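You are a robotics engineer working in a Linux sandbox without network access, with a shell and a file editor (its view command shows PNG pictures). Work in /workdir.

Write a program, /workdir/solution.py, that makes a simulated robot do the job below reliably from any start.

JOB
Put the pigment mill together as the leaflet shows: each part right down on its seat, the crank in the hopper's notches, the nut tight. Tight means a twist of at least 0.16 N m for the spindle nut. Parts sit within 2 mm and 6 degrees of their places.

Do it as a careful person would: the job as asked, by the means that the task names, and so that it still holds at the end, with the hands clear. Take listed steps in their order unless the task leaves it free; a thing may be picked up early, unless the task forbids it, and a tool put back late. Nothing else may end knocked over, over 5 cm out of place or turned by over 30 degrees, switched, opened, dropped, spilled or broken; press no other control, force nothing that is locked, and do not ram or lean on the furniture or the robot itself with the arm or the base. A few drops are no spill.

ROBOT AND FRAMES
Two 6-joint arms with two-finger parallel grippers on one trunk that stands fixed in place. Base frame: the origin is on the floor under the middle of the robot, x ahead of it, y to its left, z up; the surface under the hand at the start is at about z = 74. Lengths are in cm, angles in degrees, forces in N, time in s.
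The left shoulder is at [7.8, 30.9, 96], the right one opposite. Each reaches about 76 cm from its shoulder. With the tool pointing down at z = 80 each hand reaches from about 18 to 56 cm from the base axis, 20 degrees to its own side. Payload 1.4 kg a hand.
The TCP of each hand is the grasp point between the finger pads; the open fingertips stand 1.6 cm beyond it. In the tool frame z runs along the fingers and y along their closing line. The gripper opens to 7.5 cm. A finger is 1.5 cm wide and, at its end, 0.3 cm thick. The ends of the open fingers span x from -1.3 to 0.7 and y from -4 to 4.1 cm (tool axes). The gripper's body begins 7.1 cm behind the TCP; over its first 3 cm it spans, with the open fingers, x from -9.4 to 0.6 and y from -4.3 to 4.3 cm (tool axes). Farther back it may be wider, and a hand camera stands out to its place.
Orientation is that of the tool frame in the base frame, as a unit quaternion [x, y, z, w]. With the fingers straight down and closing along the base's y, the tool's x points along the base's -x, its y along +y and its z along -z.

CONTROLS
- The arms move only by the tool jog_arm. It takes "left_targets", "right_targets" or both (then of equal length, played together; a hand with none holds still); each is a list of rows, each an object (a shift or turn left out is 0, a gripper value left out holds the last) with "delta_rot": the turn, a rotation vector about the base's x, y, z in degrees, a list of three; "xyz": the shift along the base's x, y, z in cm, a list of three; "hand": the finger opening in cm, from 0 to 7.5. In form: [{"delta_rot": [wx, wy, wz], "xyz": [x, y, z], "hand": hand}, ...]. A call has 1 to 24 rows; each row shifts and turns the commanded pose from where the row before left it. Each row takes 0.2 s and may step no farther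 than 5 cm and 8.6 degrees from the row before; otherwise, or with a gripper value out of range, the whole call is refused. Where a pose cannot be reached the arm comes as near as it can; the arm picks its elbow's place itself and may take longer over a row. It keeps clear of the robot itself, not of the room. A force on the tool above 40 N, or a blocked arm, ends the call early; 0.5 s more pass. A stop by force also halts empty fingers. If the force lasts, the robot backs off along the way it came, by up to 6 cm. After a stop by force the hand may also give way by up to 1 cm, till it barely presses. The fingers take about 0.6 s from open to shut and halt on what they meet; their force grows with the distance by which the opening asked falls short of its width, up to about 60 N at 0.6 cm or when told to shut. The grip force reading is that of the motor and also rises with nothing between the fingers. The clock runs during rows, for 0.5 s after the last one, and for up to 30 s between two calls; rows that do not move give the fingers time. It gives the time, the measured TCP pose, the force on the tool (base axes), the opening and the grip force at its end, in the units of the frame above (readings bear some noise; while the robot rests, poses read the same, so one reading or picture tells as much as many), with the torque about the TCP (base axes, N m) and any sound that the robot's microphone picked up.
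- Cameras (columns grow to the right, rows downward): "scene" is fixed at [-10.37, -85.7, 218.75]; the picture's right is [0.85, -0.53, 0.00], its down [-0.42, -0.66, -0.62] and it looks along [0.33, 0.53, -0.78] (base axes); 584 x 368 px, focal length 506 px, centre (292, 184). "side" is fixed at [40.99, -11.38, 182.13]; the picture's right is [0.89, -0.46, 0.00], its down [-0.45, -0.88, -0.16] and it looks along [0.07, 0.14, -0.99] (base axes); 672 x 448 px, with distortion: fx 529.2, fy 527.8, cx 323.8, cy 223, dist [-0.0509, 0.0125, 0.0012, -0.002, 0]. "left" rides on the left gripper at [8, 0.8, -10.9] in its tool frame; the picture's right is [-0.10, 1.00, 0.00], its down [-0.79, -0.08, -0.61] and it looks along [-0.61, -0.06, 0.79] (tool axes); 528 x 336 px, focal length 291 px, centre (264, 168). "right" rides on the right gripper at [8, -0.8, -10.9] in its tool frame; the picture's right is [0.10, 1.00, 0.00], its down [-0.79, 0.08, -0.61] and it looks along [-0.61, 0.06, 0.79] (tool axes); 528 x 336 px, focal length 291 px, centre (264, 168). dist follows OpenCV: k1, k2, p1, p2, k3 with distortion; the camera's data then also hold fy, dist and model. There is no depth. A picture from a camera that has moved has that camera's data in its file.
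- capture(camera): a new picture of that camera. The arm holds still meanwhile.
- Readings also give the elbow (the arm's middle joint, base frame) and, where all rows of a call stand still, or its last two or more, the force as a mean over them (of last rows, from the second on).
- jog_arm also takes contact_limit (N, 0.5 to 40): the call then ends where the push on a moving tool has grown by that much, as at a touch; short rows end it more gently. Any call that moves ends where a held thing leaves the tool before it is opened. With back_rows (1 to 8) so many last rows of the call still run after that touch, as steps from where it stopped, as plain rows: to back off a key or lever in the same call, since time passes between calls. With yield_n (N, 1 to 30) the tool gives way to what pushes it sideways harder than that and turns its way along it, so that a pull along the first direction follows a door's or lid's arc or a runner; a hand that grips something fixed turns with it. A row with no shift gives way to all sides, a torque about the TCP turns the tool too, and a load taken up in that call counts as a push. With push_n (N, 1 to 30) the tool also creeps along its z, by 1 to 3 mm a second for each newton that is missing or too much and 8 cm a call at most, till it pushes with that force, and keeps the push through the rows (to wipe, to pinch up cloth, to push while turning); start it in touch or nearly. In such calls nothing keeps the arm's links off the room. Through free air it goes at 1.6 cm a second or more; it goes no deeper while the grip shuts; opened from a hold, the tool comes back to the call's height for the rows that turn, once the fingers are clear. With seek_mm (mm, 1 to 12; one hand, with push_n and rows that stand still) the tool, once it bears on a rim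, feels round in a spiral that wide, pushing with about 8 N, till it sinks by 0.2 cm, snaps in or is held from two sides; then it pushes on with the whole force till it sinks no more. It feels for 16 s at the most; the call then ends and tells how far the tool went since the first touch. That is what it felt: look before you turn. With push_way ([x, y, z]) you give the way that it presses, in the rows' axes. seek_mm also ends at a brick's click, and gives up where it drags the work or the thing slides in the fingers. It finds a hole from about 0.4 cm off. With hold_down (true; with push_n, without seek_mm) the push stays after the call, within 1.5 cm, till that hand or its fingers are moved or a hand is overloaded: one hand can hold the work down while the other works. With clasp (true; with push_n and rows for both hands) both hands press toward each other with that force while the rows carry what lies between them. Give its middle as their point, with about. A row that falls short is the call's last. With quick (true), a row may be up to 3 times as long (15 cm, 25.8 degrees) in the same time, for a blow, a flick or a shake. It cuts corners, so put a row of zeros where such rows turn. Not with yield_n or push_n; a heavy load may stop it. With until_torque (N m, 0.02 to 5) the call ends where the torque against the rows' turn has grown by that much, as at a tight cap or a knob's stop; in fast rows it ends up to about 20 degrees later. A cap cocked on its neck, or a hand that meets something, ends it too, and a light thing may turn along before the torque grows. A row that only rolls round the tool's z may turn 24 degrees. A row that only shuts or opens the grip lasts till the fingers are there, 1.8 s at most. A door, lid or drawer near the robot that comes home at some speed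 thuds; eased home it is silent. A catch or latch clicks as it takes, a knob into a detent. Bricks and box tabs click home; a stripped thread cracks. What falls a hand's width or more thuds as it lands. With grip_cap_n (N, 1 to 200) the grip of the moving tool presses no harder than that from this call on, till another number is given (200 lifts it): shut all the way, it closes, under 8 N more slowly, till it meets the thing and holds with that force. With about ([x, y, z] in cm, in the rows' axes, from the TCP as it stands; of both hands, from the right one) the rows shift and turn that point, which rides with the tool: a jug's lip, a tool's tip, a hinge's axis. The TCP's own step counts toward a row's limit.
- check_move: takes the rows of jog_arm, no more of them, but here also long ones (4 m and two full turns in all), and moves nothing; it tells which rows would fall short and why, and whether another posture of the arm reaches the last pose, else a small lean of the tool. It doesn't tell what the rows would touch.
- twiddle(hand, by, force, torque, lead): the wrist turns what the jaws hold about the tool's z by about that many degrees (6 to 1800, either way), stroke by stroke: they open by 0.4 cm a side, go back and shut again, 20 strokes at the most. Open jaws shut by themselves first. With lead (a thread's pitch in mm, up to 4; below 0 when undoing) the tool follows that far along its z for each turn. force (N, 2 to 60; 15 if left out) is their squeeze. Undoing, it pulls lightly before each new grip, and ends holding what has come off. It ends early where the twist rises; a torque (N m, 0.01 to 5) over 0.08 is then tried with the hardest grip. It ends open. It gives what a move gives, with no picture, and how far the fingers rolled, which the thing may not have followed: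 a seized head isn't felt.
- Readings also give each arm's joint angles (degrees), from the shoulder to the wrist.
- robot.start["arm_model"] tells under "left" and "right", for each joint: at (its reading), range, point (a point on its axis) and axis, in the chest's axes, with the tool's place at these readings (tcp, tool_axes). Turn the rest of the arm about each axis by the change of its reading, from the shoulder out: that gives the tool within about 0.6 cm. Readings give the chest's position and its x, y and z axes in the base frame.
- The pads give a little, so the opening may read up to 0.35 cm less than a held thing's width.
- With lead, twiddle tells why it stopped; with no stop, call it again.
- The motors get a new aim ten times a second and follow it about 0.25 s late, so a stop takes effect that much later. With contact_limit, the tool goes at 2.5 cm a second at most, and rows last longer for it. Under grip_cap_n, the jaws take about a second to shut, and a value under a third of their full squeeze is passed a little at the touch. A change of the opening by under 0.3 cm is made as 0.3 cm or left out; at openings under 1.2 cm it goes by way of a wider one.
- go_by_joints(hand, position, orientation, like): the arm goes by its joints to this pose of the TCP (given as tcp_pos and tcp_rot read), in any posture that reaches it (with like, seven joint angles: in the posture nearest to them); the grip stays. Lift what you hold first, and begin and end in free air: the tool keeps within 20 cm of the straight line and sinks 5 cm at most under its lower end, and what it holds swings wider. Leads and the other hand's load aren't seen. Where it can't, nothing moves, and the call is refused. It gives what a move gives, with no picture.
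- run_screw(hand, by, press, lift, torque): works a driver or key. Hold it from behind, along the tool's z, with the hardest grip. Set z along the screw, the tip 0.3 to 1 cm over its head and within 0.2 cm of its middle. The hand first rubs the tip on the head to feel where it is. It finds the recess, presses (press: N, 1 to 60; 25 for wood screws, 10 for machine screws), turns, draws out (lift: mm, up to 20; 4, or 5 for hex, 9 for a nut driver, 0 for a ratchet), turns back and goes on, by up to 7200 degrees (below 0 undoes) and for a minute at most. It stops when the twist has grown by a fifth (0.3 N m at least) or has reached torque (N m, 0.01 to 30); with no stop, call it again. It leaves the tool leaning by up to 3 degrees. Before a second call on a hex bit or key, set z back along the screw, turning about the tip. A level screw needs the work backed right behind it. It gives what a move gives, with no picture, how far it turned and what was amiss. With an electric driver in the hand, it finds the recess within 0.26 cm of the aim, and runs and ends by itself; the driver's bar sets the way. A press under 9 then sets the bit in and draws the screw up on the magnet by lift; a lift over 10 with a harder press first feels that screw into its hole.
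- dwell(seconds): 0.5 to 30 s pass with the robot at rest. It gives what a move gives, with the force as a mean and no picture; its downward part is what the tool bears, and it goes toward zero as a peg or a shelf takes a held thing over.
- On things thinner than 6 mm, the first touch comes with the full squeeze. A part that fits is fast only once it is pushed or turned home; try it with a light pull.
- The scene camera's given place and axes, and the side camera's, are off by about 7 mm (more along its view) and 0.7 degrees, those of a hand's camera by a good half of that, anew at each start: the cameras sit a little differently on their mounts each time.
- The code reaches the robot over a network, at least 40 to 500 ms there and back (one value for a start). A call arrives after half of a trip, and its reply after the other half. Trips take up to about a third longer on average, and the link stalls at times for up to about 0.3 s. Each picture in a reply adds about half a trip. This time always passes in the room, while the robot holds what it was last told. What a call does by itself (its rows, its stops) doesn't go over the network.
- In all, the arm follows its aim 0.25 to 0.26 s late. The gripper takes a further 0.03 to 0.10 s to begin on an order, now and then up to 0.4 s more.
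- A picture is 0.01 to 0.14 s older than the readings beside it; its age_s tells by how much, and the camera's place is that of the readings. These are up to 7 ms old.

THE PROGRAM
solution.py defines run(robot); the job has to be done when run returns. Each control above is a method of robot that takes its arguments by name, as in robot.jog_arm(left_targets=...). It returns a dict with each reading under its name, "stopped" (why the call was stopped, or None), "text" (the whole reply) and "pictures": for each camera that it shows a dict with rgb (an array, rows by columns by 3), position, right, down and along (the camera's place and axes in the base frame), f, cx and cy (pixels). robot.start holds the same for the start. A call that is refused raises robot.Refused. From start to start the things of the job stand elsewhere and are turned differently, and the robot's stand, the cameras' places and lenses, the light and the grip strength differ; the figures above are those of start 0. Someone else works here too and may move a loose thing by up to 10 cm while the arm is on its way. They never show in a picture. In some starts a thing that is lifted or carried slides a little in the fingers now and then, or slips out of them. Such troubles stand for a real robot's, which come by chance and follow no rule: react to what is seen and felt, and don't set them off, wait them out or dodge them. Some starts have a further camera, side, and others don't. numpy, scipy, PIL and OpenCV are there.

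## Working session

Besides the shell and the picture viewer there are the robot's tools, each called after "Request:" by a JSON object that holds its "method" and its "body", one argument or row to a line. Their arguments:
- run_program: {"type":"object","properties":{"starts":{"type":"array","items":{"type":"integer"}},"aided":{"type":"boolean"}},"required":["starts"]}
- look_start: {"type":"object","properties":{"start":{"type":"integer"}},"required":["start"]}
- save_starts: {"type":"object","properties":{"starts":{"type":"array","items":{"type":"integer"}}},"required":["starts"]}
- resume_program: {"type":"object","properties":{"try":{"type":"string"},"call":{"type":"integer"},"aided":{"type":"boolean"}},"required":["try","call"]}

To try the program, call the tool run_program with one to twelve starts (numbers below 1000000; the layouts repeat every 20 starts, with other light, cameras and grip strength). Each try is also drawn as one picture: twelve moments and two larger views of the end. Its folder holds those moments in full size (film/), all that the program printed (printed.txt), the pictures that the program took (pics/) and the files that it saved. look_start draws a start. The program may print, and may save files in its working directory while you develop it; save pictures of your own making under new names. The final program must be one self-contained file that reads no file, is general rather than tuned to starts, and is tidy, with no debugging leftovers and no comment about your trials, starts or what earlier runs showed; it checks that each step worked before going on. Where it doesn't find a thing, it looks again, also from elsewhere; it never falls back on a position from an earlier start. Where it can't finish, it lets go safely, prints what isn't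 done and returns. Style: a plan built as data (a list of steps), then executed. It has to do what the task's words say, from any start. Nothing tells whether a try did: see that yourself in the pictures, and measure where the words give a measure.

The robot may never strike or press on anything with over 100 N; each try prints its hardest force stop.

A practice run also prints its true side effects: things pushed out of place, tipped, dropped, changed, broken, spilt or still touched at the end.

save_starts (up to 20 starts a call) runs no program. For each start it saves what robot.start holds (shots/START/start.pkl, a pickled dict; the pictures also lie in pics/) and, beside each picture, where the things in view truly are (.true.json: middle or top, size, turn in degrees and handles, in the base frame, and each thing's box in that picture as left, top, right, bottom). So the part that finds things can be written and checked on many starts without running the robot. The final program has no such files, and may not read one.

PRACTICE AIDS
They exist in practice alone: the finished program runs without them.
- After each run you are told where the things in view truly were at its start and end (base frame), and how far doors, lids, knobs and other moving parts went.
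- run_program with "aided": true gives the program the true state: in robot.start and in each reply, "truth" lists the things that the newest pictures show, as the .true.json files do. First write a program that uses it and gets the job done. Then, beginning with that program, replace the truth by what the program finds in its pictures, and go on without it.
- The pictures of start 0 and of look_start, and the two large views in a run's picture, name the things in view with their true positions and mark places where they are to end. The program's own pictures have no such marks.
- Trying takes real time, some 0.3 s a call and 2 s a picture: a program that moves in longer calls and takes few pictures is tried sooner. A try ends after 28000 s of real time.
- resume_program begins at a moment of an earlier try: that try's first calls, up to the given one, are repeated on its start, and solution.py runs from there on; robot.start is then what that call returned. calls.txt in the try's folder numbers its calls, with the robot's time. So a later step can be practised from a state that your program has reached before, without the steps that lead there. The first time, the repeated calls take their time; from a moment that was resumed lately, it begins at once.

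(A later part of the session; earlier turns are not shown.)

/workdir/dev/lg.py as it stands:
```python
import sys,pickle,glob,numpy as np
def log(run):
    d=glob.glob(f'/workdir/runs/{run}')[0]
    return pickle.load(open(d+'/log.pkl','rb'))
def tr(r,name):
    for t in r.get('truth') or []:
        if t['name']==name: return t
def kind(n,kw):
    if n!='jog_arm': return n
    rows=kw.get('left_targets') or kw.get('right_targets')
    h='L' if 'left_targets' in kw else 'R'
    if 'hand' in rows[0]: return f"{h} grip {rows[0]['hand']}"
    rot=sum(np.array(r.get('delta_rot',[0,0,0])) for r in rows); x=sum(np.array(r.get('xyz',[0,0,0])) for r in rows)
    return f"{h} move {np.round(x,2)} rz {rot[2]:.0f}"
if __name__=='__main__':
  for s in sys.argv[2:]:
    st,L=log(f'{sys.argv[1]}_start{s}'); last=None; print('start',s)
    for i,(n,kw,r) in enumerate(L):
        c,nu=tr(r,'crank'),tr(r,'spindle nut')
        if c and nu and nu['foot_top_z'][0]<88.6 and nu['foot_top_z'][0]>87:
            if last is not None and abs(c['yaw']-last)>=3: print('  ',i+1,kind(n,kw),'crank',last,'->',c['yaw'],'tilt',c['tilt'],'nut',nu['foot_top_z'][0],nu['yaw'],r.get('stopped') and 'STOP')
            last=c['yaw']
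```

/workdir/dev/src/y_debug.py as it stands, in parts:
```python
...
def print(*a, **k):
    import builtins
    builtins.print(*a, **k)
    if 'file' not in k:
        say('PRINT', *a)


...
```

Request:
{"method": "run_program", "body": {
  "starts": [20,21,22,23,24,25,26,27,28,29,30,31],
  "aided": true
}}

```text
start 20: the program ran to its end; ended at 967 s after 664 calls; force stops 0; side effects: none; picture: runs/015_start20/film.png
truly, at the start (base frame, cm): bedstone middle [52.0, 15.0, 76.3], turned -70.0 degrees; runner stone middle [52.0, -18.5, 76.8], turned -55.0 degrees; copper hopper middle [52.8, 25.5, 77.0], turned -30.0 degrees; crank middle [59.8, -29.0, 78.1], turned -90.0 degrees; spindle nut middle [51.4, -29.0, 76.0], turned -90.0 degrees
truly, at the end (base frame, cm): bedstone middle [54.6, -2.0, 80.9], turned -90.0 degrees; runner stone middle [54.6, -2.0, 83.4], turned -91.0 degrees; copper hopper middle [54.7, -2.0, 85.8], turned -91.0 degrees; crank middle [54.7, -2.4, 88.9], turned -90.0 degrees; spindle nut middle [54.6, -2.0, 88.5], turned -80.0 degrees; mill base middle [54.6, -2.0, 82.3], turned -91.0 degrees; kit board middle [57.8, -2.0, 75.0], turned -90.0 degrees
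The mill is put together.

start 21: the program ran to its end; ended at 1065 s after 900 calls; force stops 0; side effects: none; picture: runs/015_start21/film.png
truly, at the start (base frame, cm): bedstone middle [52.0, 15.0, 76.3], turned -70.0 degrees; runner stone middle [52.0, -18.5, 76.8], turned -55.0 degrees; copper hopper middle [52.8, 25.5, 77.0], turned -30.0 degrees; crank middle [59.8, -29.0, 78.1], turned -90.0 degrees; spindle nut middle [51.4, -29.0, 76.0], turned -90.0 degrees; mill base middle [54.4, -2.0, 82.3], turned -90.0 degrees; kit board middle [57.8, -2.0, 75.0], turned -90.0 degrees
truly, at the end (base frame, cm): bedstone middle [54.7, -2.0, 80.9], turned -89.0 degrees; runner stone middle [54.7, -2.1, 83.4], turned -9.0 degrees; copper hopper middle [54.7, -2.1, 85.8], turned -96.0 degrees; crank middle [54.7, -2.5, 88.9], turned -94.0 degrees; spindle nut middle [54.7, -2.0, 88.5], turned -82.0 degrees; mill base middle [54.7, -2.0, 82.3], turned -90.0 degrees; kit board middle [57.8, -2.0, 75.0], turned -90.0 degrees
Trouble with the copper hopper: the left hand was stopped: stopped in row 5 (left hand): the held thing left the tool; the commanded pose is now the measured one.
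Trouble with the copper hopper: lost sight of the copper hopper.
The mill is put together.

start 22: the program ran to its end; ended at 875 s after 672 calls; force stops 0; side effects: none; picture: runs/015_start22/film.png
truly, at the start (base frame, cm): bedstone middle [52.0, 15.0, 76.3], turned -70.0 degrees; runner stone middle [52.0, -18.5, 76.8], turned -55.0 degrees; copper hopper middle [52.8, 25.5, 77.0], turned -30.0 degrees; crank middle [59.8, -29.0, 78.1], turned -90.0 degrees; spindle nut middle [51.4, -29.0, 76.0], turned -90.0 degrees
truly, at the end (base frame, cm): bedstone middle [54.6, -2.0, 80.9], turned -90.0 degrees; runner stone middle [54.6, -2.0, 83.4], turned -92.0 degrees; copper hopper middle [54.6, -2.0, 85.8], turned -90.0 degrees; crank middle [54.6, -2.4, 88.9], turned -88.0 degrees; spindle nut middle [54.5, -2.0, 88.6], turned -74.0 degrees; mill base middle [54.5, -2.0, 82.3], turned -90.0 degrees; kit board middle [57.8, -2.0, 75.0], turned -90.0 degrees
Trouble with the copper hopper: lost sight of the copper hopper.
The mill is put together.

start 23: the program ran to its end; ended at 888 s after 581 calls; force stops 0; side effects: none; picture: runs/015_start23/film.png
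truly, at the start (base frame, cm): bedstone middle [52.0, 15.0, 76.3], turned -70.0 degrees; runner stone middle [52.0, -18.5, 76.8], turned -55.0 degrees; copper hopper middle [52.8, 25.5, 77.0], turned -30.0 degrees; crank middle [59.8, -29.0, 78.1], turned -90.0 degrees; spindle nut middle [51.4, -29.0, 76.0], turned -90.0 degrees
truly, at the end (base frame, cm): bedstone middle [54.6, -2.0, 80.9], turned -92.0 degrees; runner stone middle [54.6, -2.0, 83.4], turned -92.0 degrees; copper hopper middle [54.6, -2.0, 85.8], turned -92.0 degrees; crank middle [54.6, -2.4, 88.9], turned -90.0 degrees; spindle nut middle [54.5, -1.9, 88.5], turned -81.0 degrees; mill base middle [54.5, -1.9, 82.3], turned -91.0 degrees; kit board middle [57.8, -2.0, 75.0], turned -90.0 degrees
The mill is put together.

start 24: the program ran to its end; ended at 837 s after 683 calls; force stops 0; side effects: none; picture: runs/015_start24/film.png
truly, at the start (base frame, cm): bedstone middle [52.0, 15.0, 76.3], turned -70.0 degrees; runner stone middle [52.0, -18.5, 76.8], turned -55.0 degrees; copper hopper middle [52.8, 25.5, 77.0], turned -30.0 degrees; crank middle [59.8, -29.0, 78.1], turned -90.0 degrees; spindle nut middle [51.4, -29.0, 76.0], turned -90.0 degrees; mill base middle [54.4, -2.0, 82.3], turned -90.0 degrees; kit board middle [57.8, -2.0, 75.0], turned -90.0 degrees
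truly, at the end (base frame, cm): bedstone middle [54.6, -2.0, 80.9], turned -92.0 degrees; runner stone middle [54.6, -2.0, 83.4], turned -90.0 degrees; copper hopper middle [54.6, -2.0, 85.8], turned -89.0 degrees; crank middle [54.5, -2.5, 88.9], turned -89.0 degrees; spindle nut middle [54.5, -2.0, 88.5], turned -80.0 degrees; mill base middle [54.5, -2.0, 82.3], turned -91.0 degrees; kit board middle [57.8, -2.0, 75.0], turned -90.0 degrees
The mill is put together.

start 25: the program ran to its end; ended at 1185 s after 743 calls; force stops 1, the hardest at 40 N; side effects: none; picture: runs/015_start25/film.png
truly, at the start (base frame, cm): bedstone middle [52.0, 15.0, 76.3], turned -70.0 degrees; runner stone middle [52.0, -18.5, 76.8], turned -55.0 degrees; copper hopper middle [52.8, 25.5, 77.0], turned -30.0 degrees; crank middle [59.8, -29.0, 78.1], turned -90.0 degrees; spindle nut middle [51.4, -29.0, 76.0], turned -90.0 degrees
truly, at the end (base frame, cm): bedstone middle [54.7, -2.1, 80.9], turned -90.0 degrees; runner stone middle [54.7, -2.1, 83.4], turned -7.0 degrees; copper hopper middle [54.7, -2.1, 85.8], turned -93.0 degrees; crank middle [54.7, -2.6, 88.9], turned -91.0 degrees; spindle nut middle [54.7, -2.1, 88.5], turned -79.0 degrees; mill base middle [54.7, -2.1, 82.3], turned -91.0 degrees; kit board middle [57.8, -2.0, 75.0], turned -90.0 degrees
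Trouble with the copper hopper: the left hand was stopped: stopped in row 5 (left hand): the held thing left the tool; the commanded pose is now the measured one.
Trouble with the copper hopper: the left hand was stopped: stopped in row 8 (left hand): the held thing left the tool; the commanded pose is now the measured one.
Trouble with the spindle nut: the right hand was stopped: stopped in row 1 (right hand): the force on the tool passed its limit at 40 N (the readings are from after the stop); the commanded pose is now the measured one.
The mill is put together.

start 26: the program ran to its end; ended at 806 s after 632 calls; force stops 0; side effects: none; picture: runs/015_start26/film.png
truly, at the start (base frame, cm): bedstone middle [52.0, 15.0, 76.3], turned -70.0 degrees; runner stone middle [52.0, -18.5, 76.8], turned -55.0 degrees; copper hopper middle [52.8, 25.5, 77.0], turned -30.0 degrees; crank middle [59.8, -29.0, 78.1], turned -90.0 degrees; spindle nut middle [51.4, -29.0, 76.0], turned -90.0 degrees
truly, at the end (base frame, cm): bedstone middle [54.5, -2.0, 80.9], turned -90.0 degrees; runner stone middle [54.5, -2.0, 83.4], turned -83.0 degrees; copper hopper middle [54.5, -2.0, 85.8], turned -86.0 degrees; crank middle [54.5, -2.5, 88.9], turned -88.0 degrees; spindle nut middle [54.5, -2.0, 88.5], turned -81.0 degrees; mill base middle [54.5, -2.0, 82.3], turned -91.0 degrees; kit board middle [57.8, -2.0, 75.0], turned -90.0 degrees
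Trouble with the bedstone: the left hand was stopped: stopped in row 4 (left hand): the held thing left the tool; the commanded pose is now the measured one.
Trouble with the crank: the crank is not on its seat.
Trouble with the crank: the right hand was stopped: stopped in row 1 (right hand): the held thing left the tool; the commanded pose is now the measured one.
The mill is put together.

start 27: the program ran to its end; ended at 776 s after 611 calls; force stops 0; side effects: none; picture: runs/015_start27/film.png
truly, at the start (base frame, cm): bedstone middle [52.0, 15.0, 76.3], turned -70.0 degrees; runner stone middle [52.0, -18.5, 76.8], turned -55.0 degrees; copper hopper middle [52.8, 25.5, 77.0], turned -30.0 degrees; crank middle [59.8, -29.0, 78.1], turned -90.0 degrees; spindle nut middle [51.4, -29.0, 76.0], turned -90.0 degrees; mill base middle [54.4, -2.0, 82.3], turned -90.0 degrees; kit board middle [57.8, -2.0, 75.0], turned -90.0 degrees
truly, at the end (base frame, cm): bedstone middle [54.5, -2.0, 80.9], turned -90.0 degrees; runner stone middle [54.5, -2.0, 83.4], turned -90.0 degrees; copper hopper middle [54.5, -2.0, 85.8], turned -88.0 degrees; crank middle [54.5, -2.4, 88.9], turned -90.0 degrees; spindle nut middle [54.5, -2.0, 88.5], turned -80.0 degrees; mill base middle [54.5, -2.0, 82.3], turned -91.0 degrees; kit board middle [57.8, -2.0, 75.0], turned -90.0 degrees
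The mill is put together.

start 28: the program ran to its end; ended at 788 s after 627 calls; force stops 0; side effects: none; picture: runs/015_start28/film.png
truly, at the start (base frame, cm): bedstone middle [52.0, 15.0, 76.3], turned -70.0 degrees; runner stone middle [52.0, -18.5, 76.8], turned -55.0 degrees; copper hopper middle [52.8, 25.5, 77.0], turned -30.0 degrees; crank middle [59.8, -29.0, 78.1], turned -90.0 degrees; spindle nut middle [51.4, -29.0, 76.0], turned -90.0 degrees
truly, at the end (base frame, cm): bedstone middle [54.5, -2.0, 80.9], turned -89.0 degrees; runner stone middle [54.5, -2.0, 83.4], turned -91.0 degrees; copper hopper middle [54.5, -2.1, 85.8], turned -91.0 degrees; crank middle [54.5, -2.4, 88.9], turned -89.0 degrees; spindle nut middle [54.5, -2.0, 88.5], turned -80.0 degrees; mill base middle [54.5, -2.0, 82.3], turned -91.0 degrees; kit board middle [57.8, -2.0, 75.0], turned -90.0 degrees
The mill is put together.

start 29: the program ran to its end; ended at 825 s after 605 calls; force stops 0; side effects: none; picture: runs/015_start29/film.png
truly, at the start (base frame, cm): bedstone middle [52.0, 15.0, 76.3], turned -70.0 degrees; runner stone middle [52.0, -18.5, 76.8], turned -55.0 degrees; copper hopper middle [52.8, 25.5, 77.0], turned -30.0 degrees; crank middle [59.8, -29.0, 78.1], turned -90.0 degrees; spindle nut middle [51.4, -29.0, 76.0], turned -90.0 degrees
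truly, at the end (base frame, cm): bedstone middle [54.6, -2.0, 80.9], turned -91.0 degrees; runner stone middle [54.6, -1.9, 83.4], turned -90.0 degrees; copper hopper middle [54.6, -2.0, 85.8], turned -89.0 degrees; crank middle [54.6, -2.4, 88.9], turned -87.0 degrees; spindle nut middle [54.6, -2.0, 88.6], turned -75.0 degrees; mill base middle [54.6, -2.0, 82.3], turned -91.0 degrees; kit board middle [57.8, -2.0, 75.0], turned -90.0 degrees
The mill is put together.

start 30: the program ran to its end; ended at 917 s after 591 calls; force stops 1, the hardest at 40 N; side effects: none; picture: runs/015_start30/film.png
truly, at the start (base frame, cm): bedstone middle [52.0, 15.0, 76.3], turned -70.0 degrees; runner stone middle [52.0, -18.5, 76.8], turned -55.0 degrees; copper hopper middle [52.8, 25.5, 77.0], turned -30.0 degrees; crank middle [59.8, -29.0, 78.1], turned -90.0 degrees; spindle nut middle [51.4, -29.0, 76.0], turned -90.0 degrees
truly, at the end (base frame, cm): bedstone middle [54.6, -2.0, 80.9], turned -91.0 degrees; runner stone middle [54.6, -2.0, 83.4], turned -92.0 degrees; copper hopper middle [54.6, -2.0, 85.8], turned -90.0 degrees; crank middle [54.6, -2.4, 88.9], turned -90.0 degrees; spindle nut middle [54.5, -2.0, 88.5], turned -81.0 degrees; mill base middle [54.5, -2.0, 82.3], turned -91.0 degrees; kit board middle [57.8, -2.0, 75.0], turned -90.0 degrees
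Trouble with the runner stone: the right hand was stopped: stopped in row 1 (right hand): the force on the tool passed its limit at 40 N (the readings are from after the stop); the commanded pose is now the measured one.
The mill is put together.

start 31: the program ran to its end; ended at 841 s after 623 calls; force stops 1, the hardest at 40 N; side effects: none; picture: runs/015_start31/film.png
truly, at the start (base frame, cm): bedstone middle [52.0, 15.0, 76.3], turned -70.0 degrees; runner stone middle [52.0, -18.5, 76.8], turned -55.0 degrees; copper hopper middle [52.8, 25.5, 77.0], turned -30.0 degrees; crank middle [59.8, -29.0, 78.1], turned -90.0 degrees; spindle nut middle [51.4, -29.0, 76.0], turned -90.0 degrees
truly, at the end (base frame, cm): bedstone middle [54.6, -2.0, 80.9], turned -90.0 degrees; runner stone middle [54.6, -2.0, 83.4], turned -89.0 degrees; copper hopper middle [54.6, -2.0, 85.8], turned -89.0 degrees; crank middle [54.6, -2.4, 88.9], turned -89.0 degrees; spindle nut middle [54.5, -1.9, 88.5], turned -73.0 degrees; mill base middle [54.5, -1.9, 82.3], turned -91.0 degrees; kit board middle [57.8, -2.0, 75.0], turned -90.0 degrees
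Trouble with the bedstone: the left hand was stopped: stopped in row 1 (left hand): the force on the tool passed its limit at 40 N (the readings are from after the stop); the commanded pose is now the measured one.
Trouble with the bedstone: the left hand was stopped: stopped in row 8 (left hand): the held thing left the tool; the commanded pose is now the measured one.
The mill is put together.
```

```bash
cd /workdir/dev; cat > win.py <<'E'
import sys; sys.path.insert(0,'/workdir/dev')
from lg import *
run,name,a,b=sys.argv[1],sys.argv[2],int(sys.argv[3]),int(sys.argv[4])
st,L=log(run)
full=[n for n in ['bedstone','runner stone','copper hopper','crank','spindle nut','mill base'] if name in n][0]
for i in range(a-1,min(b,len(L))):
    n,kw,r=L[i]; c=tr(r,full)
    if n!='jog_arm': print(i+1,'capture',kw['camera']); continue
    h='left' if 'left_targets' in kw else 'right'
    print(i+1,kind(n,kw),'w',r[h+'_grip_width'],r[h+'_finger_force'],r[h+'_tcp_pos'],'F',r[h+'_wrist_force'],c and (c['centre'],c['yaw'],c['tilt'],c['foot_top_z'][0]),(r.get('stopped') or '')[:0] or ('STOP' if r.get('stopped') else ''))
E
cd /workdir/runs; for s in 25 30 31; do echo == $s; grep -B7 -A3 "STOPPED.*force" 015_start$s/dbg.txt | cut -c1-190; done
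```

```text
== 25
[ 386  514.6] 112 right confirm mill 0.57 runn 0.54 copp 0.54 cran 0.69
[ 387  514.6] 113 left confirm mill 0.64 beds 0.44 runn 0.61 copp 0.63 spin 0.49 cran 0.66
[ 387  514.6]    crank rel [ 0.    0.02 11.65] yaw -100.8 (mill -0.5) tilt [-0.1  -0.11] TRUE [54.5, -2.6, 88.9] yaw -100.0 tilt 0 foot 86.9 F [-0.1 -0.4 -0.8] w 6.96
[ 387  514.6] SAVED 4
[ 387  514.6] PLAN spindle nut right [16.91 40.   10.  ] TRUE [51.4, -29.0, 76.0] yaw -90.0 tilt 0 foot 75.3
[ 391  523.2] 114 right approach mill 0.61 beds 0.32? runn 0.48 Y:spin 5 spin 0.65
[ 396  529.0] 115 right approach mill 0.55 beds 0.59 runn 0.41 spin 0.64
[ 397  531.6]    STOPPED stopped in row 1 (right hand): the force on the tool passed its limit at 40 N (the reading
[ 397  531.6] PRINT Trouble with the spindle nut: the right hand was stopped: stopped in row 1 (right hand): the force on the tool passed its limit at 40 N (the readings are from after the s
[ 400  535.8] 116 right find mill 0.65 beds 0.53 runn 0.63 copp 0.63 cran 0.66 S:spin 0.61@[ 51.3 -28.3  74.9] y6 t0
[ 400  535.8] PLAN spindle nut right [18.48 40.   10.  ] TRUE [51.4, -29.0, 76.0] yaw -90.0 tilt 0 foot 75.3
== 30
[  76  105.8] 20 right confirm mill 0.68 copp 0.57 beds 0.66
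[  76  105.8]    bedstone rel [0.01 0.01 4.64] yaw 1.5 (mill 1.1) tilt [ 0.01 -0.03] TRUE [54.5, -2.0, 80.9] yaw -90.0 tilt 0 foot 79.9 F [ 4.3 -3.7 -0.4] w 6.86
[  76  105.8] SAVED 1
[  76  105.8] PLAN runner stone right [ 52.84  40.   326.24] TRUE [52.0, -18.5, 76.8] yaw -55.0 tilt 0 foot 75.3
[  79  111.2] 21 left watch mill 0.71 beds 0.73 runn 0.69 cran 0.61 spin 0.47
[  83  117.0] 22 right approach mill 0.69 beds 0.61 copp 0.70 cran 0.66 Y:runn -55 runn 0.72
[  85  119.3] 23 right approach mill 0.61 beds 0.35 copp 0.65 cran 0.65 runn 0.67
[  86  121.5]    STOPPED stopped in row 1 (right hand): the force on the tool passed its limit at 40 N (the reading
[  86  121.5] PRINT Trouble with the runner stone: the right hand was stopped: stopped in row 1 (right hand): the force on the tool passed its limit at 40 N (the readings are from after the 
[  89  126.4] 24 right find mill 0.67 beds 0.73 copp 0.59 cran 0.70 spin 0.73 S:runn 0.69@[ 51.7 -18.2  75. ] y-57 t0
[  89  126.4] PLAN runner stone right [ 51.13  40.   327.89] TRUE [52.0, -18.5, 76.8] yaw -55.0 tilt 0 foot 75.3
== 31
[   2    3.8] 0 left find S:mill 0.57@[56.  -1.4 73.9] y9 t0 S:beds 0.75@[51.9 15.5 74.1] y25 t0 S:runn 0.77@[ 55.6 -18.   74. ] y-52 t0 S:copp 0.40 S:cran 0.14 S:spin 0.21
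[   4   16.7] 1 right find mill 0.75 beds 0.85 runn 0.79 S:copp 0.58@[52.  25.  73.4] y-25 t0 S:cran 0.78@[ 61.8 -28.4  74.3] y-87 t1 S:spin 0.68@[ 53.4 -29.4  73.4] y0 t0
[   4   16.7] SAVED 0
[   4   16.7] PLAN bedstone left [-19.39  40.   -16.83] TRUE [52.0, 15.0, 76.3] yaw -70.0 tilt 0 foot 75.3
[   6   25.0] 2 right watch Y:mill 5 mill 0.78 beds 0.81 copp 0.74
[  10   30.9] 3 left approach mill 0.67 copp 0.56 cran 0.46 Y:beds 21 beds 0.70
[  14   35.0] 4 left approach mill 0.63 copp 0.57 cran 0.42 beds 0.62
[  15   37.0]    STOPPED stopped in row 1 (left hand): the force on the tool passed its limit at 40 N (the readings
[  15   37.0] PRINT Trouble with the bedstone: the left hand was stopped: stopped in row 1 (left hand): the force on the tool passed its limit at 40 N (the readings are from after the stop);
[  18   40.8] 5 left find mill 0.65 runn 0.73 copp 0.55 cran 0.58 spin 0.56 S:beds 0.76@[52.4 14.7 74.4] y21 t0
[  18   40.8] PLAN bedstone left [-15.28  40.   -18.68] TRUE [52.0, 15.0, 76.3] yaw -70.0 tilt 0 foot 75.3
```

```bash
cd /workdir/dev; python3 win.py 015_start25 nut 388 399; echo; python3 win.py 015_start30 runner 80 88; echo;  python3 win.py 015_start31 beds 7 17; python3 - <<'E'
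from lg import *
for run,i in (('015_start25',397),('015_start30',86),('015_start31',15)):
    st,L=log(run); print(L[i-1][1]); print(L[i-1][2]['text'][:1400]); print([L[i-3][2].get(h+'_joint angles') for h in('left','right')])
E
```

```text
388 R grip 5.55 w 5.55 0.1 [50.55, -7.79, 94.01] F [4.2, 2.2, 0.5] ([51.4, -29.0, 76.0], -90.0, 0, 75.3) 
389 R move [  0.97 -20.31   0.44] rz 31 w 5.55 0.1 [51.17, -28.25, 94.29] F [4.1, -0.9, 0.0] ([51.4, -29.0, 76.0], -90.0, 0, 75.3) 
390 R move [ -0.21   0.04 -10.92] rz 1 w 5.55 0.1 [50.64, -28.07, 83.55] F [-0.1, -0.4, 1.8] ([51.4, -29.0, 76.0], -90.0, 0, 75.3) 
391 capture right
392 R move [ 0.06 -0.74 -4.92] rz -1 w 5.55 0.0 [50.75, -29.19, 78.92] F [-3.0, 0.2, 1.2] ([51.4, -29.0, 76.0], -90.0, 0, 75.3) 
393 R move [-0.08  0.18 -0.3 ] rz -1 w 5.55 0.1 [50.92, -28.85, 78.7] F [-1.7, 0.5, 1.4] ([51.4, -29.0, 76.0], -90.0, 0, 75.3) 
394 R move [-0.21 -0.21  0.21] rz 0 w 5.55 0.1 [51.08, -28.92, 78.87] F [-2.7, 0.1, -0.4] ([51.4, -29.0, 76.0], -90.0, 0, 75.3) 
395 R move [-0.6  -0.14 -0.38] rz 0 w 5.55 0.1 [50.73, -28.97, 78.63] F [-0.6, 0.2, 0.1] ([51.4, -29.0, 76.0], -90.0, 0, 75.3) 
396 capture right
397 R move [ 0.58  0.06 -2.13] rz -1 w 5.55 0.1 [50.55, -29.05, 76.49] F [-0.3, -0.4, -0.9] ([51.4, -29.0, 76.0], -90.0, 0, 75.3) STOP
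398 R move [-0.31  0.   17.69] rz -0 w 5.55 0.0 [50.58, -29.12, 94.31] F [-0.9, -0.3, -1.6] ([51.4, -29.0, 76.0], -90.0, 0, 75.3) 
399 R move [-8.07 -0.2   1.88] rz -15 w 5.55 0.0 [42.42, -29.13, 96.08] F [-2.5, -0.5, -1.6] ([51.4, -29.0, 76.0], -90.0, 0, 75.3) 

80 R grip 7.5 w 7.49 0.1 [47.06, -12.39, 94.41] F [0.6, 0.2, -0.8] ([52.0, -18.5, 76.8], -55.0, 0, 75.3) 
81 R move [ 4.52 -6.46 -0.23] rz -5 w 7.49 0.1 [51.82, -18.88, 94.41] F [-4.9, -0.3, -1.1] ([52.0, -18.5, 76.8], -55.0, 0, 75.3) 
82 R move [  0.15   0.08 -10.83] rz 0 w 7.49 0.1 [51.21, -18.85, 83.78] F [-0.3, -0.4, 2.0] ([52.0, -18.5, 76.8], -55.0, 0, 75.3) 
83 capture right
84 R move [-0.02  0.13 -4.75] rz -1 w 7.49 0.1 [51.3, -18.67, 78.86] F [0.3, -0.9, 1.5] ([52.0, -18.5, 76.8], -55.0, 0, 75.3) 
85 capture right
86 R move [ 0.01 -0.23 -2.14] rz 0 w 7.49 0.0 [51.52, -18.69, 77.26] F [3.5, 0.1, 1.1] ([52.0, -18.5, 76.8], -55.0, 0, 75.3) STOP
87 R move [-0.13 -0.02 17.26] rz -0 w 7.49 0.0 [51.66, -18.62, 94.47] F [0.1, 0.4, -2.1] ([52.0, -18.5, 76.8], -55.0, 0, 75.3) 
88 R move [-8.39 -1.69  1.53] rz -38 w 7.49 0.0 [43.13, -20.25, 96.23] F [-3.3, -0.5, -0.4] ([52.0, -18.5, 76.8], -55.0, 0, 75.3) 

7 L grip 7.5 w 7.49 0.2 [42.96, 13.92, 96.04] F [-0.8, 0.9, 0.3] ([52.0, 15.0, 76.3], -70.0, 0, 75.3) 
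8 L move [ 8.81  1.42 -1.85] rz 3 w 7.49 0.0 [51.31, 15.73, 93.62] F [4.6, -2.6, 1.4] ([52.0, 15.0, 76.3], -70.0, 0, 75.3) 
9 L move [  0.37  -0.23 -10.76] rz 0 w 7.49 0.0 [51.61, 15.59, 83.23] F [0.2, -0.3, 1.8] ([52.0, 15.0, 76.3], -70.0, 0, 75.3) 
10 capture left
11 L move [-0.27 -0.43 -4.46] rz 2 w 7.49 0.0 [51.33, 15.05, 78.8] F [0.5, 1.6, 1.7] ([52.0, 15.0, 76.3], -70.0, 0, 75.3) 
12 L move [0.11 0.06 0.08] rz 0 w 7.49 0.1 [52.09, 14.85, 79.23] F [-3.2, 0.3, 1.9] ([52.0, 15.0, 76.3], -70.0, 0, 75.3) 
13 L move [-0.62  0.3  -0.18] rz -1 w 7.49 0.1 [51.61, 15.0, 78.92] F [1.3, -0.7, 0.2] ([52.0, 15.0, 76.3], -70.0, 0, 75.3) 
14 capture left
15 L move [ 0.19 -0.49 -1.96] rz 1 w 7.49 0.1 [51.2, 14.88, 77.17] F [0.8, 0.3, 0.0] ([52.0, 15.0, 76.3], -70.0, 0, 75.3) STOP
16 L move [-0.55  0.18 17.41] rz 0 w 7.49 0.1 [51.09, 15.08, 94.64] F [-0.2, 0.0, -1.4] ([52.0, 15.0, 76.3], -70.0, 0, 75.3) 
17 L move [-7.8   2.59  1.37] rz 2 w 7.49 0.0 [43.23, 17.49, 96.07] F [-4.8, 2.4, -1.7] ([52.0, 15.0, 76.3], -70.0, 0, 75.3) 
{'right_targets': [{'xyz': [0.5801388757380579, 0.05962736496516996, -2.1333060487005326], 'delta_rot': [0.5240457745593475, -1.4052562804850979, -1.457735655099556]}]}
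time_s: 531.6
left_tcp_pos: [48.32, 8.94, 95.29]
left_tcp_rot: [0.514, 0.776, -0.177, 0.321]
left_wrist_force: [0.2, -0.6, 1.3]
left_wrist_torque: [-0.02, 0.02, 0.0]
left_grip_width: 6.96
left_finger_force: 0.0
left_joint angles: [20.1, 21.3, 0.0, 91.7, 32.3, 62.8, -38.2]
left_elbow: [16.9, 26.0, 120.59]
right_tcp_pos: [50.55, -29.05, 76.49]
right_tcp_rot: [-0.129, 0.94, 0.033, 0.314]
right_wrist_force: [-0.3, -0.4, -0.9]
right_wrist_torque: [0.03, -0.02, -0.03]
right_grip_width: 5.55
right_finger_force: 0.1
right_joint angles: [-0.6, 35.6, 0.0, 117.1, -8.6, 81.5, -13.5]
right_elbow: [23.4, -30.19, 117.49]
right joints allow a turn about the tool's z of: [130.0, -100.0]
chest position: [0.01, 0.01, 96.0]
chest axes: [[1.0, 0.0, 0.0], [0.0, 1.0, 0.0], [0.0, 0.0, 1.0]]
stops so far: 1, the hardest at 40 N
stopped in row 1 (right hand): the force on the tool passed its limit at 40 N (the readings are from after the stop); the commanded pose is now the measured one
[[20.1, 21.3, 0.0, 91.7, 32.3, 62.7, -38.2], [-0.7, 32.3, 0.0, 116.2, -4.6, 81.0, -13.7]]
{'right_targets': [{'xyz': [0.013470311708800864, -0.22638355169087276, -2.1428496047658], 'delta_rot': [-1.1396464388852796, -0.4723971408790257, 0.32942198790152744]}]}
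time_s: 121.5
left_tcp_pos: [47.73, 9.25, 95.17]
left_tcp_rot: [0.488, 0.792, -0.18, 0.321]
left_wrist_force: [0.6, -0.6, 0.0]
left_wrist_torque: [0.02, 0.03, 0.0]
left_grip_width: 6.86
left_finger_force: 0.2
left_joint angles: [20.1, 19.8, 0.0, 94.2, 30.7, 63.4, -34.7]
left_elbow: [16.3, 26.2, 120.8]
right_tcp_pos: [51.52, -18.69, 77.26]
right_tcp_rot: [-0.403, 0.844, 0.161, 0.317]
right_wrist_force: [3.5, 0.1, 1.1]
right_wrist_torque: [-0.04, -0.03, -0.06]
right_grip_width: 7.49
right_finger_force: 0.0
right_joint angles: [7.1, 40.0, 0.0, 107.2, 0.9, 61.8, -35.7]
right_elbow: [24.79, -27.71, 116.21]
right joints allow a turn about the tool's z of: [160.0, -80.0]
chest position: [0.02, -0.01, 95.99]
chest axes: [[1.0, 0.0, 0.0001], [0.0, 1.0, 0.0], [-0.0001, 0.0, 1.0]]
stops so far: 1, the hardest at 40 N
stopped in row 1 (right hand): the force on the tool passed its limit at 40 N (the readings are from after the stop); the commanded pose is now the measured one
[[20.1, 19.8, 0.0, 94.2, 30.7, 63.4, -34.7], [7.1, 37.7, 0.0, 106.2, 5.2, 61.7, -35.7]]
{'left_targets': [{'xyz': [0.1906289525325775, -0.49104367590503273, -1.9553187131262035], 'delta_rot': [-0.792740683188164, -0.6571234446508959, 0.7837838962896021]}]}
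time_s: 37.0
left_tcp_pos: [51.2, 14.88, 77.17]
left_tcp_rot: [0.119, 0.934, -0.073, 0.33]
left_wrist_force: [0.8, 0.3, 0.0]
left_wrist_torque: [-0.01, -0.01, -0.01]
left_grip_width: 7.49
left_finger_force: 0.1
left_joint angles: [17.7, 38.2, 0.0, 111.9, -9.6, 88.8, 3.6]
left_elbow: [23.52, 24.42, 116.69]
right_tcp_pos: [46.74, -11.76, 94.41]
right_tcp_rot: [-0.416, 0.835, 0.181, 0.311]
right_wrist_force: [0.6, -0.5, 0.2]
right_wrist_torque: [-0.01, 0.02, 0.01]
right_grip_width: 7.49
right_finger_force: 0.0
right_joint angles: [17.4, 16.6, 0.0, 99.9, 28.5, 64.8, -27.5]
right_elbow: [15.12, -27.19, 121.3]
left joints allow a turn about the tool's z of: [120.0, -110.0]
chest position: [-0.0, -0.03, 96.01]
chest axes: [[1.0, 0.0, 0.0], [0.0, 1.0, 0.0], [0.0, 0.0, 1.0]]
stops so far: 1, the hardest at 40 N
stopped in row 1 (left hand): the force on the tool passed its limit at 40 N (the readings are from after the stop); the commanded pose is now the measured one
[[17.5, 35.9, 0.0, 111.4, -7.6, 88.8, 3.6], [17.4, 16.5, 0.0, 99.9, 28.5, 64.8, -27.5]]
```

```bash
cd /workdir/runs; for s in 21 22; do echo == $s; grep -B16 -A6 "lost sight" 015_start$s/dbg.txt | cut -c1-210; done; echo == 26; grep -B22 -A22 "is not on its seat" 015_start26/dbg.txt | cut -c1-210
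```

```text
== 21
[ 260  255.0] 74 right confirm mill 0.65 beds 0.42 runn 0.63 copp 0.71
[ 260  255.0]    copper hopper rel [-0.36 -0.22 16.05] yaw -100.2 (mill -1.6) tilt [-1.18 -0.64] TRUE [54.4, -1.9, 92.9] yaw -100.0 tilt 1 foot 91.2 F [-5.1  3.4 -2.4] w 5.54
[ 270  263.7] 75 left confirm mill 0.53 runn 0.54 cran 0.55 spin 0.60 copp 0.59
[ 271  263.7] 76 right confirm mill 0.66 beds 0.43 runn 0.66 copp 0.69
[ 271  263.7]    copper hopper rel [ 0.25  0.11 14.69] yaw -102.3 (mill -2.0) tilt [2.93 1.86] TRUE [55.0, -1.9, 91.6] yaw -102.0 tilt 4 foot 89.6 F [-0.2 -0.2  0.6] w 5.53
[ 275  268.1]     sink 13.17 behind 0.0 [ 0.59 -0.43] [ 1.3  0.5 -0.2]
[ 276  268.1] 77 left confirm mill 0.58 runn 0.58 cran 0.60 spin 0.57 copp 0.56
[ 277  268.1] 78 right confirm mill 0.68 beds 0.42 runn 0.70 copp 0.71
[ 277  268.1]    copper hopper rel [ 0.53 -0.32 13.09] yaw -103.5 (mill -2.4) tilt [-0.74 -1.99] TRUE [55.1, -2.3, 90.0] yaw -103.0 tilt 2 foot 88.2 F [ 1.3  0.5 -0.2] w 5.53
[ 280  272.4]     sink 9.91 behind 0.0 [ 0.58 -0.5 ] [-0.7  0.   0.8]
[ 281  272.4] 79 left confirm mill 0.58 beds 0.44 runn 0.45 cran 0.63 spin 0.55 copp 0.61
[ 282  272.4] 80 right confirm mill 0.70 beds 0.43 runn 0.69 copp 0.64
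[ 282  272.4]    copper hopper rel [ 0.59 -0.16  9.71] yaw -103.0 (mill -2.5) tilt [-1.53 -1.67] TRUE [55.0, -2.4, 86.8] yaw -103.0 tilt 2 foot 85.0 F [-0.7  0.   0.8] w 5.53
[ 291  281.3]     sink 8.88 behind 0.45 [ 0.69 -0.45] [-5.6  2.9  7.7]
[ 292  281.3] 81 left confirm mill 0.63 beds 0.44 runn 0.55 cran 0.63 spin 0.53 copp 0.16!
[ 293  281.3] 82 right confirm mill 0.66 beds 0.46 runn 0.54 copp 0.30!
[ 293  281.3] PRINT Trouble with the copper hopper: lost sight of the copper hopper.
[ 305  299.3]     sink 0.12 behind 0.69 [ 0.11 27.16] [-2.1  0.2  6.1]
[ 310  306.2] 83 left find mill 0.61 beds 0.45 runn 0.65 S:copp 0.41
[ 312  310.4] 84 left find mill 0.63 beds 0.58 runn 0.35 S:copp 0.45@[55.2 24.5 75.4] y-34 t3
[ 312  310.4] PLAN copper hopper left [ 25.86  40.   -73.01] TRUE [54.9, 24.6, 77.0] yaw -33.0 tilt 0 foot 75.3
[ 316  317.5] 85 left approach Y:copp -34 copp 0.50
[ 318  319.9] 86 left approach copp 0.61
== 22
[ 184  197.2]    copper hopper rel [ 0.17 -0.    9.38] yaw -88.3 (mill 0.2) tilt [4.46 4.36] TRUE [54.8, -2.1, 86.4] yaw -102.0 tilt 6 foot 84.3 F [-1.3  0.   6.1] w 5.55
[ 187  201.3]     sink 9.98 behind 0.0 [-0.17  0.05] [ 4.7 -2.2 -1.8]
[ 188  201.3] 55 left confirm mill 0.69 beds 0.68 runn 0.68 cran 0.77 spin 0.71 copp 0.58
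[ 189  201.3] 56 right confirm mill 0.67 beds 0.61 runn 0.33! copp 0.59
[ 189  201.3]    copper hopper rel [-0.24 -0.01  9.64] yaw -90.5 (mill 0.2) tilt [-0.7  -0.42] TRUE [54.2, -2.0, 86.7] yaw -104.0 tilt 2 foot 84.9 F [ 4.7 -2.2 -1.8] w 5.52
[ 197  209.6]     sink 8.94 behind 0.53 [ 0.4  -0.34] [-1.6  0.7  5. ]
[ 198  209.6] 57 left confirm mill 0.70 beds 0.62 runn 0.71 cran 0.76 spin 0.66 copp 0.20!
[ 199  209.6] 58 right confirm mill 0.67 beds 0.50 runn 0.50 copp 0.36
[ 199  209.6]    copper hopper rel [ 0.49 -0.31  9.21] yaw -90.1 (mill 0.2) tilt [-1.48 -1.17] TRUE [54.7, -2.2, 86.4] yaw -104.0 tilt 8 foot 84.2 F [-1.6  0.7  5. ] w 5.55
[ 202  213.3]     sink 9.95 behind 0.0 [-0.06  0.12] [ 5.2 -3.8 -2.3]
[ 203  213.3] 59 left confirm mill 0.64 beds 0.67 runn 0.67 cran 0.76 spin 0.69 copp 0.20!
[ 204  213.3] 60 right confirm mill 0.65 beds 0.62 runn 0.32! copp 0.36
[ 204  213.3]    copper hopper rel [-0.12  0.22  9.68] yaw -89.6 (mill 0.2) tilt [0.26 1.49] TRUE [54.2, -1.7, 86.9] yaw -103.0 tilt 11 foot 84.5 F [ 5.2 -3.8 -2.3] w 5.55
[ 213  222.3]     sink 8.82 behind 0.52 [ 0.8 -0.6] [-1.5  1.   5.5]
[ 214  222.3] 61 left confirm mill 0.67 beds 0.67 runn 0.67 cran 0.79 spin 0.69 copp 0.25!
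[ 215  222.3] 62 right confirm mill 0.69 beds 0.49 runn 0.57 copp 0.28!
[ 215  222.3] PRINT Trouble with the copper hopper: lost sight of the copper hopper.
[ 227  241.7]     sink 0.1 behind 0.66 [ 0.09 27.52] [-3.7  1.6  4.6]
[ 232  248.9] 63 left find mill 0.76 beds 0.54 runn 0.81 S:copp 0.46@[52.9 24.7 75.3] y-33 t0
[ 232  248.9] PLAN copper hopper left [ 15.21  40.   -56.84] TRUE [53.8, 24.8, 77.0] yaw -33.0 tilt 0 foot 75.3
[ 236  255.0] 64 left approach Y:copp -33 copp 0.58
[ 238  257.2] 65 left approach copp 0.11! S:copp 0.54@[52.8 17.5 75.3] y-27 t0
[ 239  260.4] PLAN copper hopper left [ 14.52  40.   -62.23] TRUE [53.6, 17.5, 77.0] yaw -28.0 tilt 0 foot 75.3
== 26
[ 221  226.5] 68 left confirm mill 0.75 beds 0.65 runn 0.70 copp 0.67 spin 0.63 cran 0.74
[ 221  226.5]    crank rel [-0.44 -0.24 15.71] yaw -88.6 (mill 0.0) tilt [-1.16  0.99] TRUE [54.1, -2.9, 93.0] yaw -89.0 tilt 2 foot 90.8 F [-5.1 -2.9 -2.6] w 1.67
[ 232  236.0] 69 right confirm mill 0.56 runn 0.57 copp 0.54 cran 0.77
[ 233  236.0] 70 left confirm mill 0.73 beds 0.61 runn 0.68 copp 0.65 spin 0.67 cran 0.73
[ 233  236.0]    crank rel [ 0.2  -0.06 14.77] yaw -89.4 (mill -0.0) tilt [-0.05 -0.28] TRUE [54.7, -2.6, 92.1] yaw -89.0 tilt 0 foot 90.0 F [-5.2 -1.9 -2.8] w 1.67
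[ 236  238.7] 71 right confirm mill 0.56 runn 0.54 copp 0.48 cran 0.78
[ 237  238.7] 72 left confirm mill 0.75 beds 0.61 runn 0.69 copp 0.66 spin 0.63 cran 0.69
[ 237  238.7]    crank rel [ 0.   -0.01 14.43] yaw -89.8 (mill -0.0) tilt [ 0.11 -0.02] TRUE [54.5, -2.6, 91.7] yaw -89.0 tilt 1 foot 89.6 F [ 0.9  0.1 -0.9] w 1.67
[ 240  242.3]     sink 13.19 behind 0.0 [-0.03 -0.13] [0.  0.4 0.1]
[ 241  242.3] 73 right confirm mill 0.61 runn 0.57 copp 0.55 cran 0.72
[ 242  242.3] 74 left confirm mill 0.75 beds 0.58 runn 0.68 copp 0.65 spin 0.59 cran 0.73
[ 242  242.3]    crank rel [-0.03 -0.01 13.31] yaw -89.4 (mill -0.0) tilt [0.05 0.14] TRUE [54.5, -2.5, 90.6] yaw -89.0 tilt 1 foot 88.6 F [0.  0.4 0.1] w 1.67
[ 243  244.4]     sink 12.5 behind 0.0 [-0.04 -0.04] [-0.8  0.4 -0.6]
[ 244  244.4] 75 right confirm mill 0.63 beds 0.47 runn 0.60 copp 0.56 cran 0.72
[ 245  244.4] 76 left confirm mill 0.74 beds 0.59 runn 0.68 copp 0.66 spin 0.63 cran 0.74
[ 245  244.4]    crank rel [-0.08 -0.03 12.51] yaw -89.2 (mill 0.0) tilt [-0.02  0.16] TRUE [54.4, -2.6, 89.8] yaw -89.0 tilt 1 foot 87.8 F [-0.8  0.4 -0.6] w 1.67
[ 252  251.3]     sink 11.42 behind 0.15 [0.07 0.07] [-3.5 -2.3 10.9]
[ 253  251.3] 77 right confirm mill 0.58 beds 0.41 runn 0.55 copp 0.51 cran 0.65
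[ 254  251.3] 78 left confirm mill 0.72 beds 0.52 runn 0.62 copp 0.62 spin 0.59 cran 0.76
[ 254  251.3]    crank rel [ 0.09  0.02 11.61] yaw -89.1 (mill -0.0) tilt [ 0.54 -0.29] TRUE [54.5, -2.5, 88.9] yaw -89.0 tilt 1 foot 86.8 F [-3.5 -2.3 10.9] w 1.67
[ 258  256.2] 79 right confirm mill 0.48 runn 0.40 copp 0.33! cran 0.45
[ 259  256.2] 80 left confirm mill 0.64 beds 0.60 runn 0.49 copp 0.44 spin 0.60 cran 0.33!
[ 259  256.2] PRINT Trouble with the crank: the crank is not on its seat.
[ 260  256.2] 81 right confirm mill 0.58 runn 0.53 copp 0.47 Y:cran -96 cran 0.49
[ 261  256.2] 82 left confirm mill 0.64 beds 0.60 runn 0.49 copp 0.44 spin 0.60 Y:cran -96 cran 0.33!
[ 264  260.9] 83 right reach_in mill 0.58 beds 0.48 runn 0.53 copp 0.48 cran 0.48
[ 268  266.2]     sink 11.98 behind 0.0 [-0.03  0.  ] [-3.  -1.2 -0.7]
[ 269  266.2] 84 right confirm mill 0.63 beds 0.42 runn 0.59 copp 0.49 cran 0.64
[ 270  266.2] 85 left confirm mill 0.72 beds 0.65 runn 0.58 copp 0.52 spin 0.54 cran 0.70
[ 270  266.2]    crank rel [-0.02 -0.   11.83] yaw -86.6 (mill -0.0) tilt [2.63 1.75] TRUE [54.6, -2.6, 89.0] yaw -86.0 tilt 4 foot 86.6 F [-3.  -1.2 -0.7] w 1.46
[ 275  271.7]    STOPPED stopped in row 1 (right hand): the held thing left the tool; the commanded pose is now the
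[ 275  271.7] PRINT Trouble with the crank: the right hand was stopped: stopped in row 1 (right hand): the held thing left the tool; the commanded pose is now the measured one.
[ 279  276.4] 86 right confirm mill 0.39 runn 0.37 copp 0.34! Y:cran -90 cran 0.68
[ 280  276.4] 87 left confirm mill 0.70 beds 0.62 runn 0.63 copp 0.65 spin 0.38 Y:cran -75 cran 0.76
[ 280  276.4]    crank rel [-0.02 -0.03 11.66] yaw -74.5 (mill 0.1) tilt [ 0.14 -0.22] TRUE [54.5, -2.5, 88.9] yaw -73.0 tilt 0 foot 86.9 F [ 0.4 -0.8 -0.5] w 6.87
[ 280  276.4] SAVED 4
[ 280  276.4] PLAN spindle nut right [14.69 40.   10.  ] TRUE [51.4, -29.0, 76.0] yaw -90.0 tilt 0 foot 75.3
[ 284  282.7] 88 right approach mill 0.64 beds 0.35? runn 0.57 copp 0.57 cran 0.53 Y:spin 3 spin 0.67
[ 286  284.5] 89 right approach mill 0.60 beds 0.30? runn 0.49 spin 0.69
[ 292  289.0] 90 right approach mill 0.67 beds 0.19? spin 0.68
[ 295  292.4] 91 right carry mill 0.63 beds 0.33? runn 0.53 spin 0.65
[ 298  297.9] 92 right confirm mill 0.57 runn 0.61 copp 0.61 cran 0.70 spin 0.66
[ 299  297.9] 93 left confirm mill 0.68 beds 0.60 runn 0.64 copp 0.65 cran 0.73 spin 0.61
[ 299  297.9]    spindle nut rel [-0.43  0.13 16.15] yaw 12.9 (mill 0.2) tilt [0.43 0.75] TRUE [54.1, -2.1, 92.1] yaw -80.0 tilt 0 foot 91.4 F [-4.9 -3.1 -1.1] w 3.04
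[ 308  305.7] 94 right confirm mill 0.58 runn 0.60 copp 0.60 cran 0.69 spin 0.65
```

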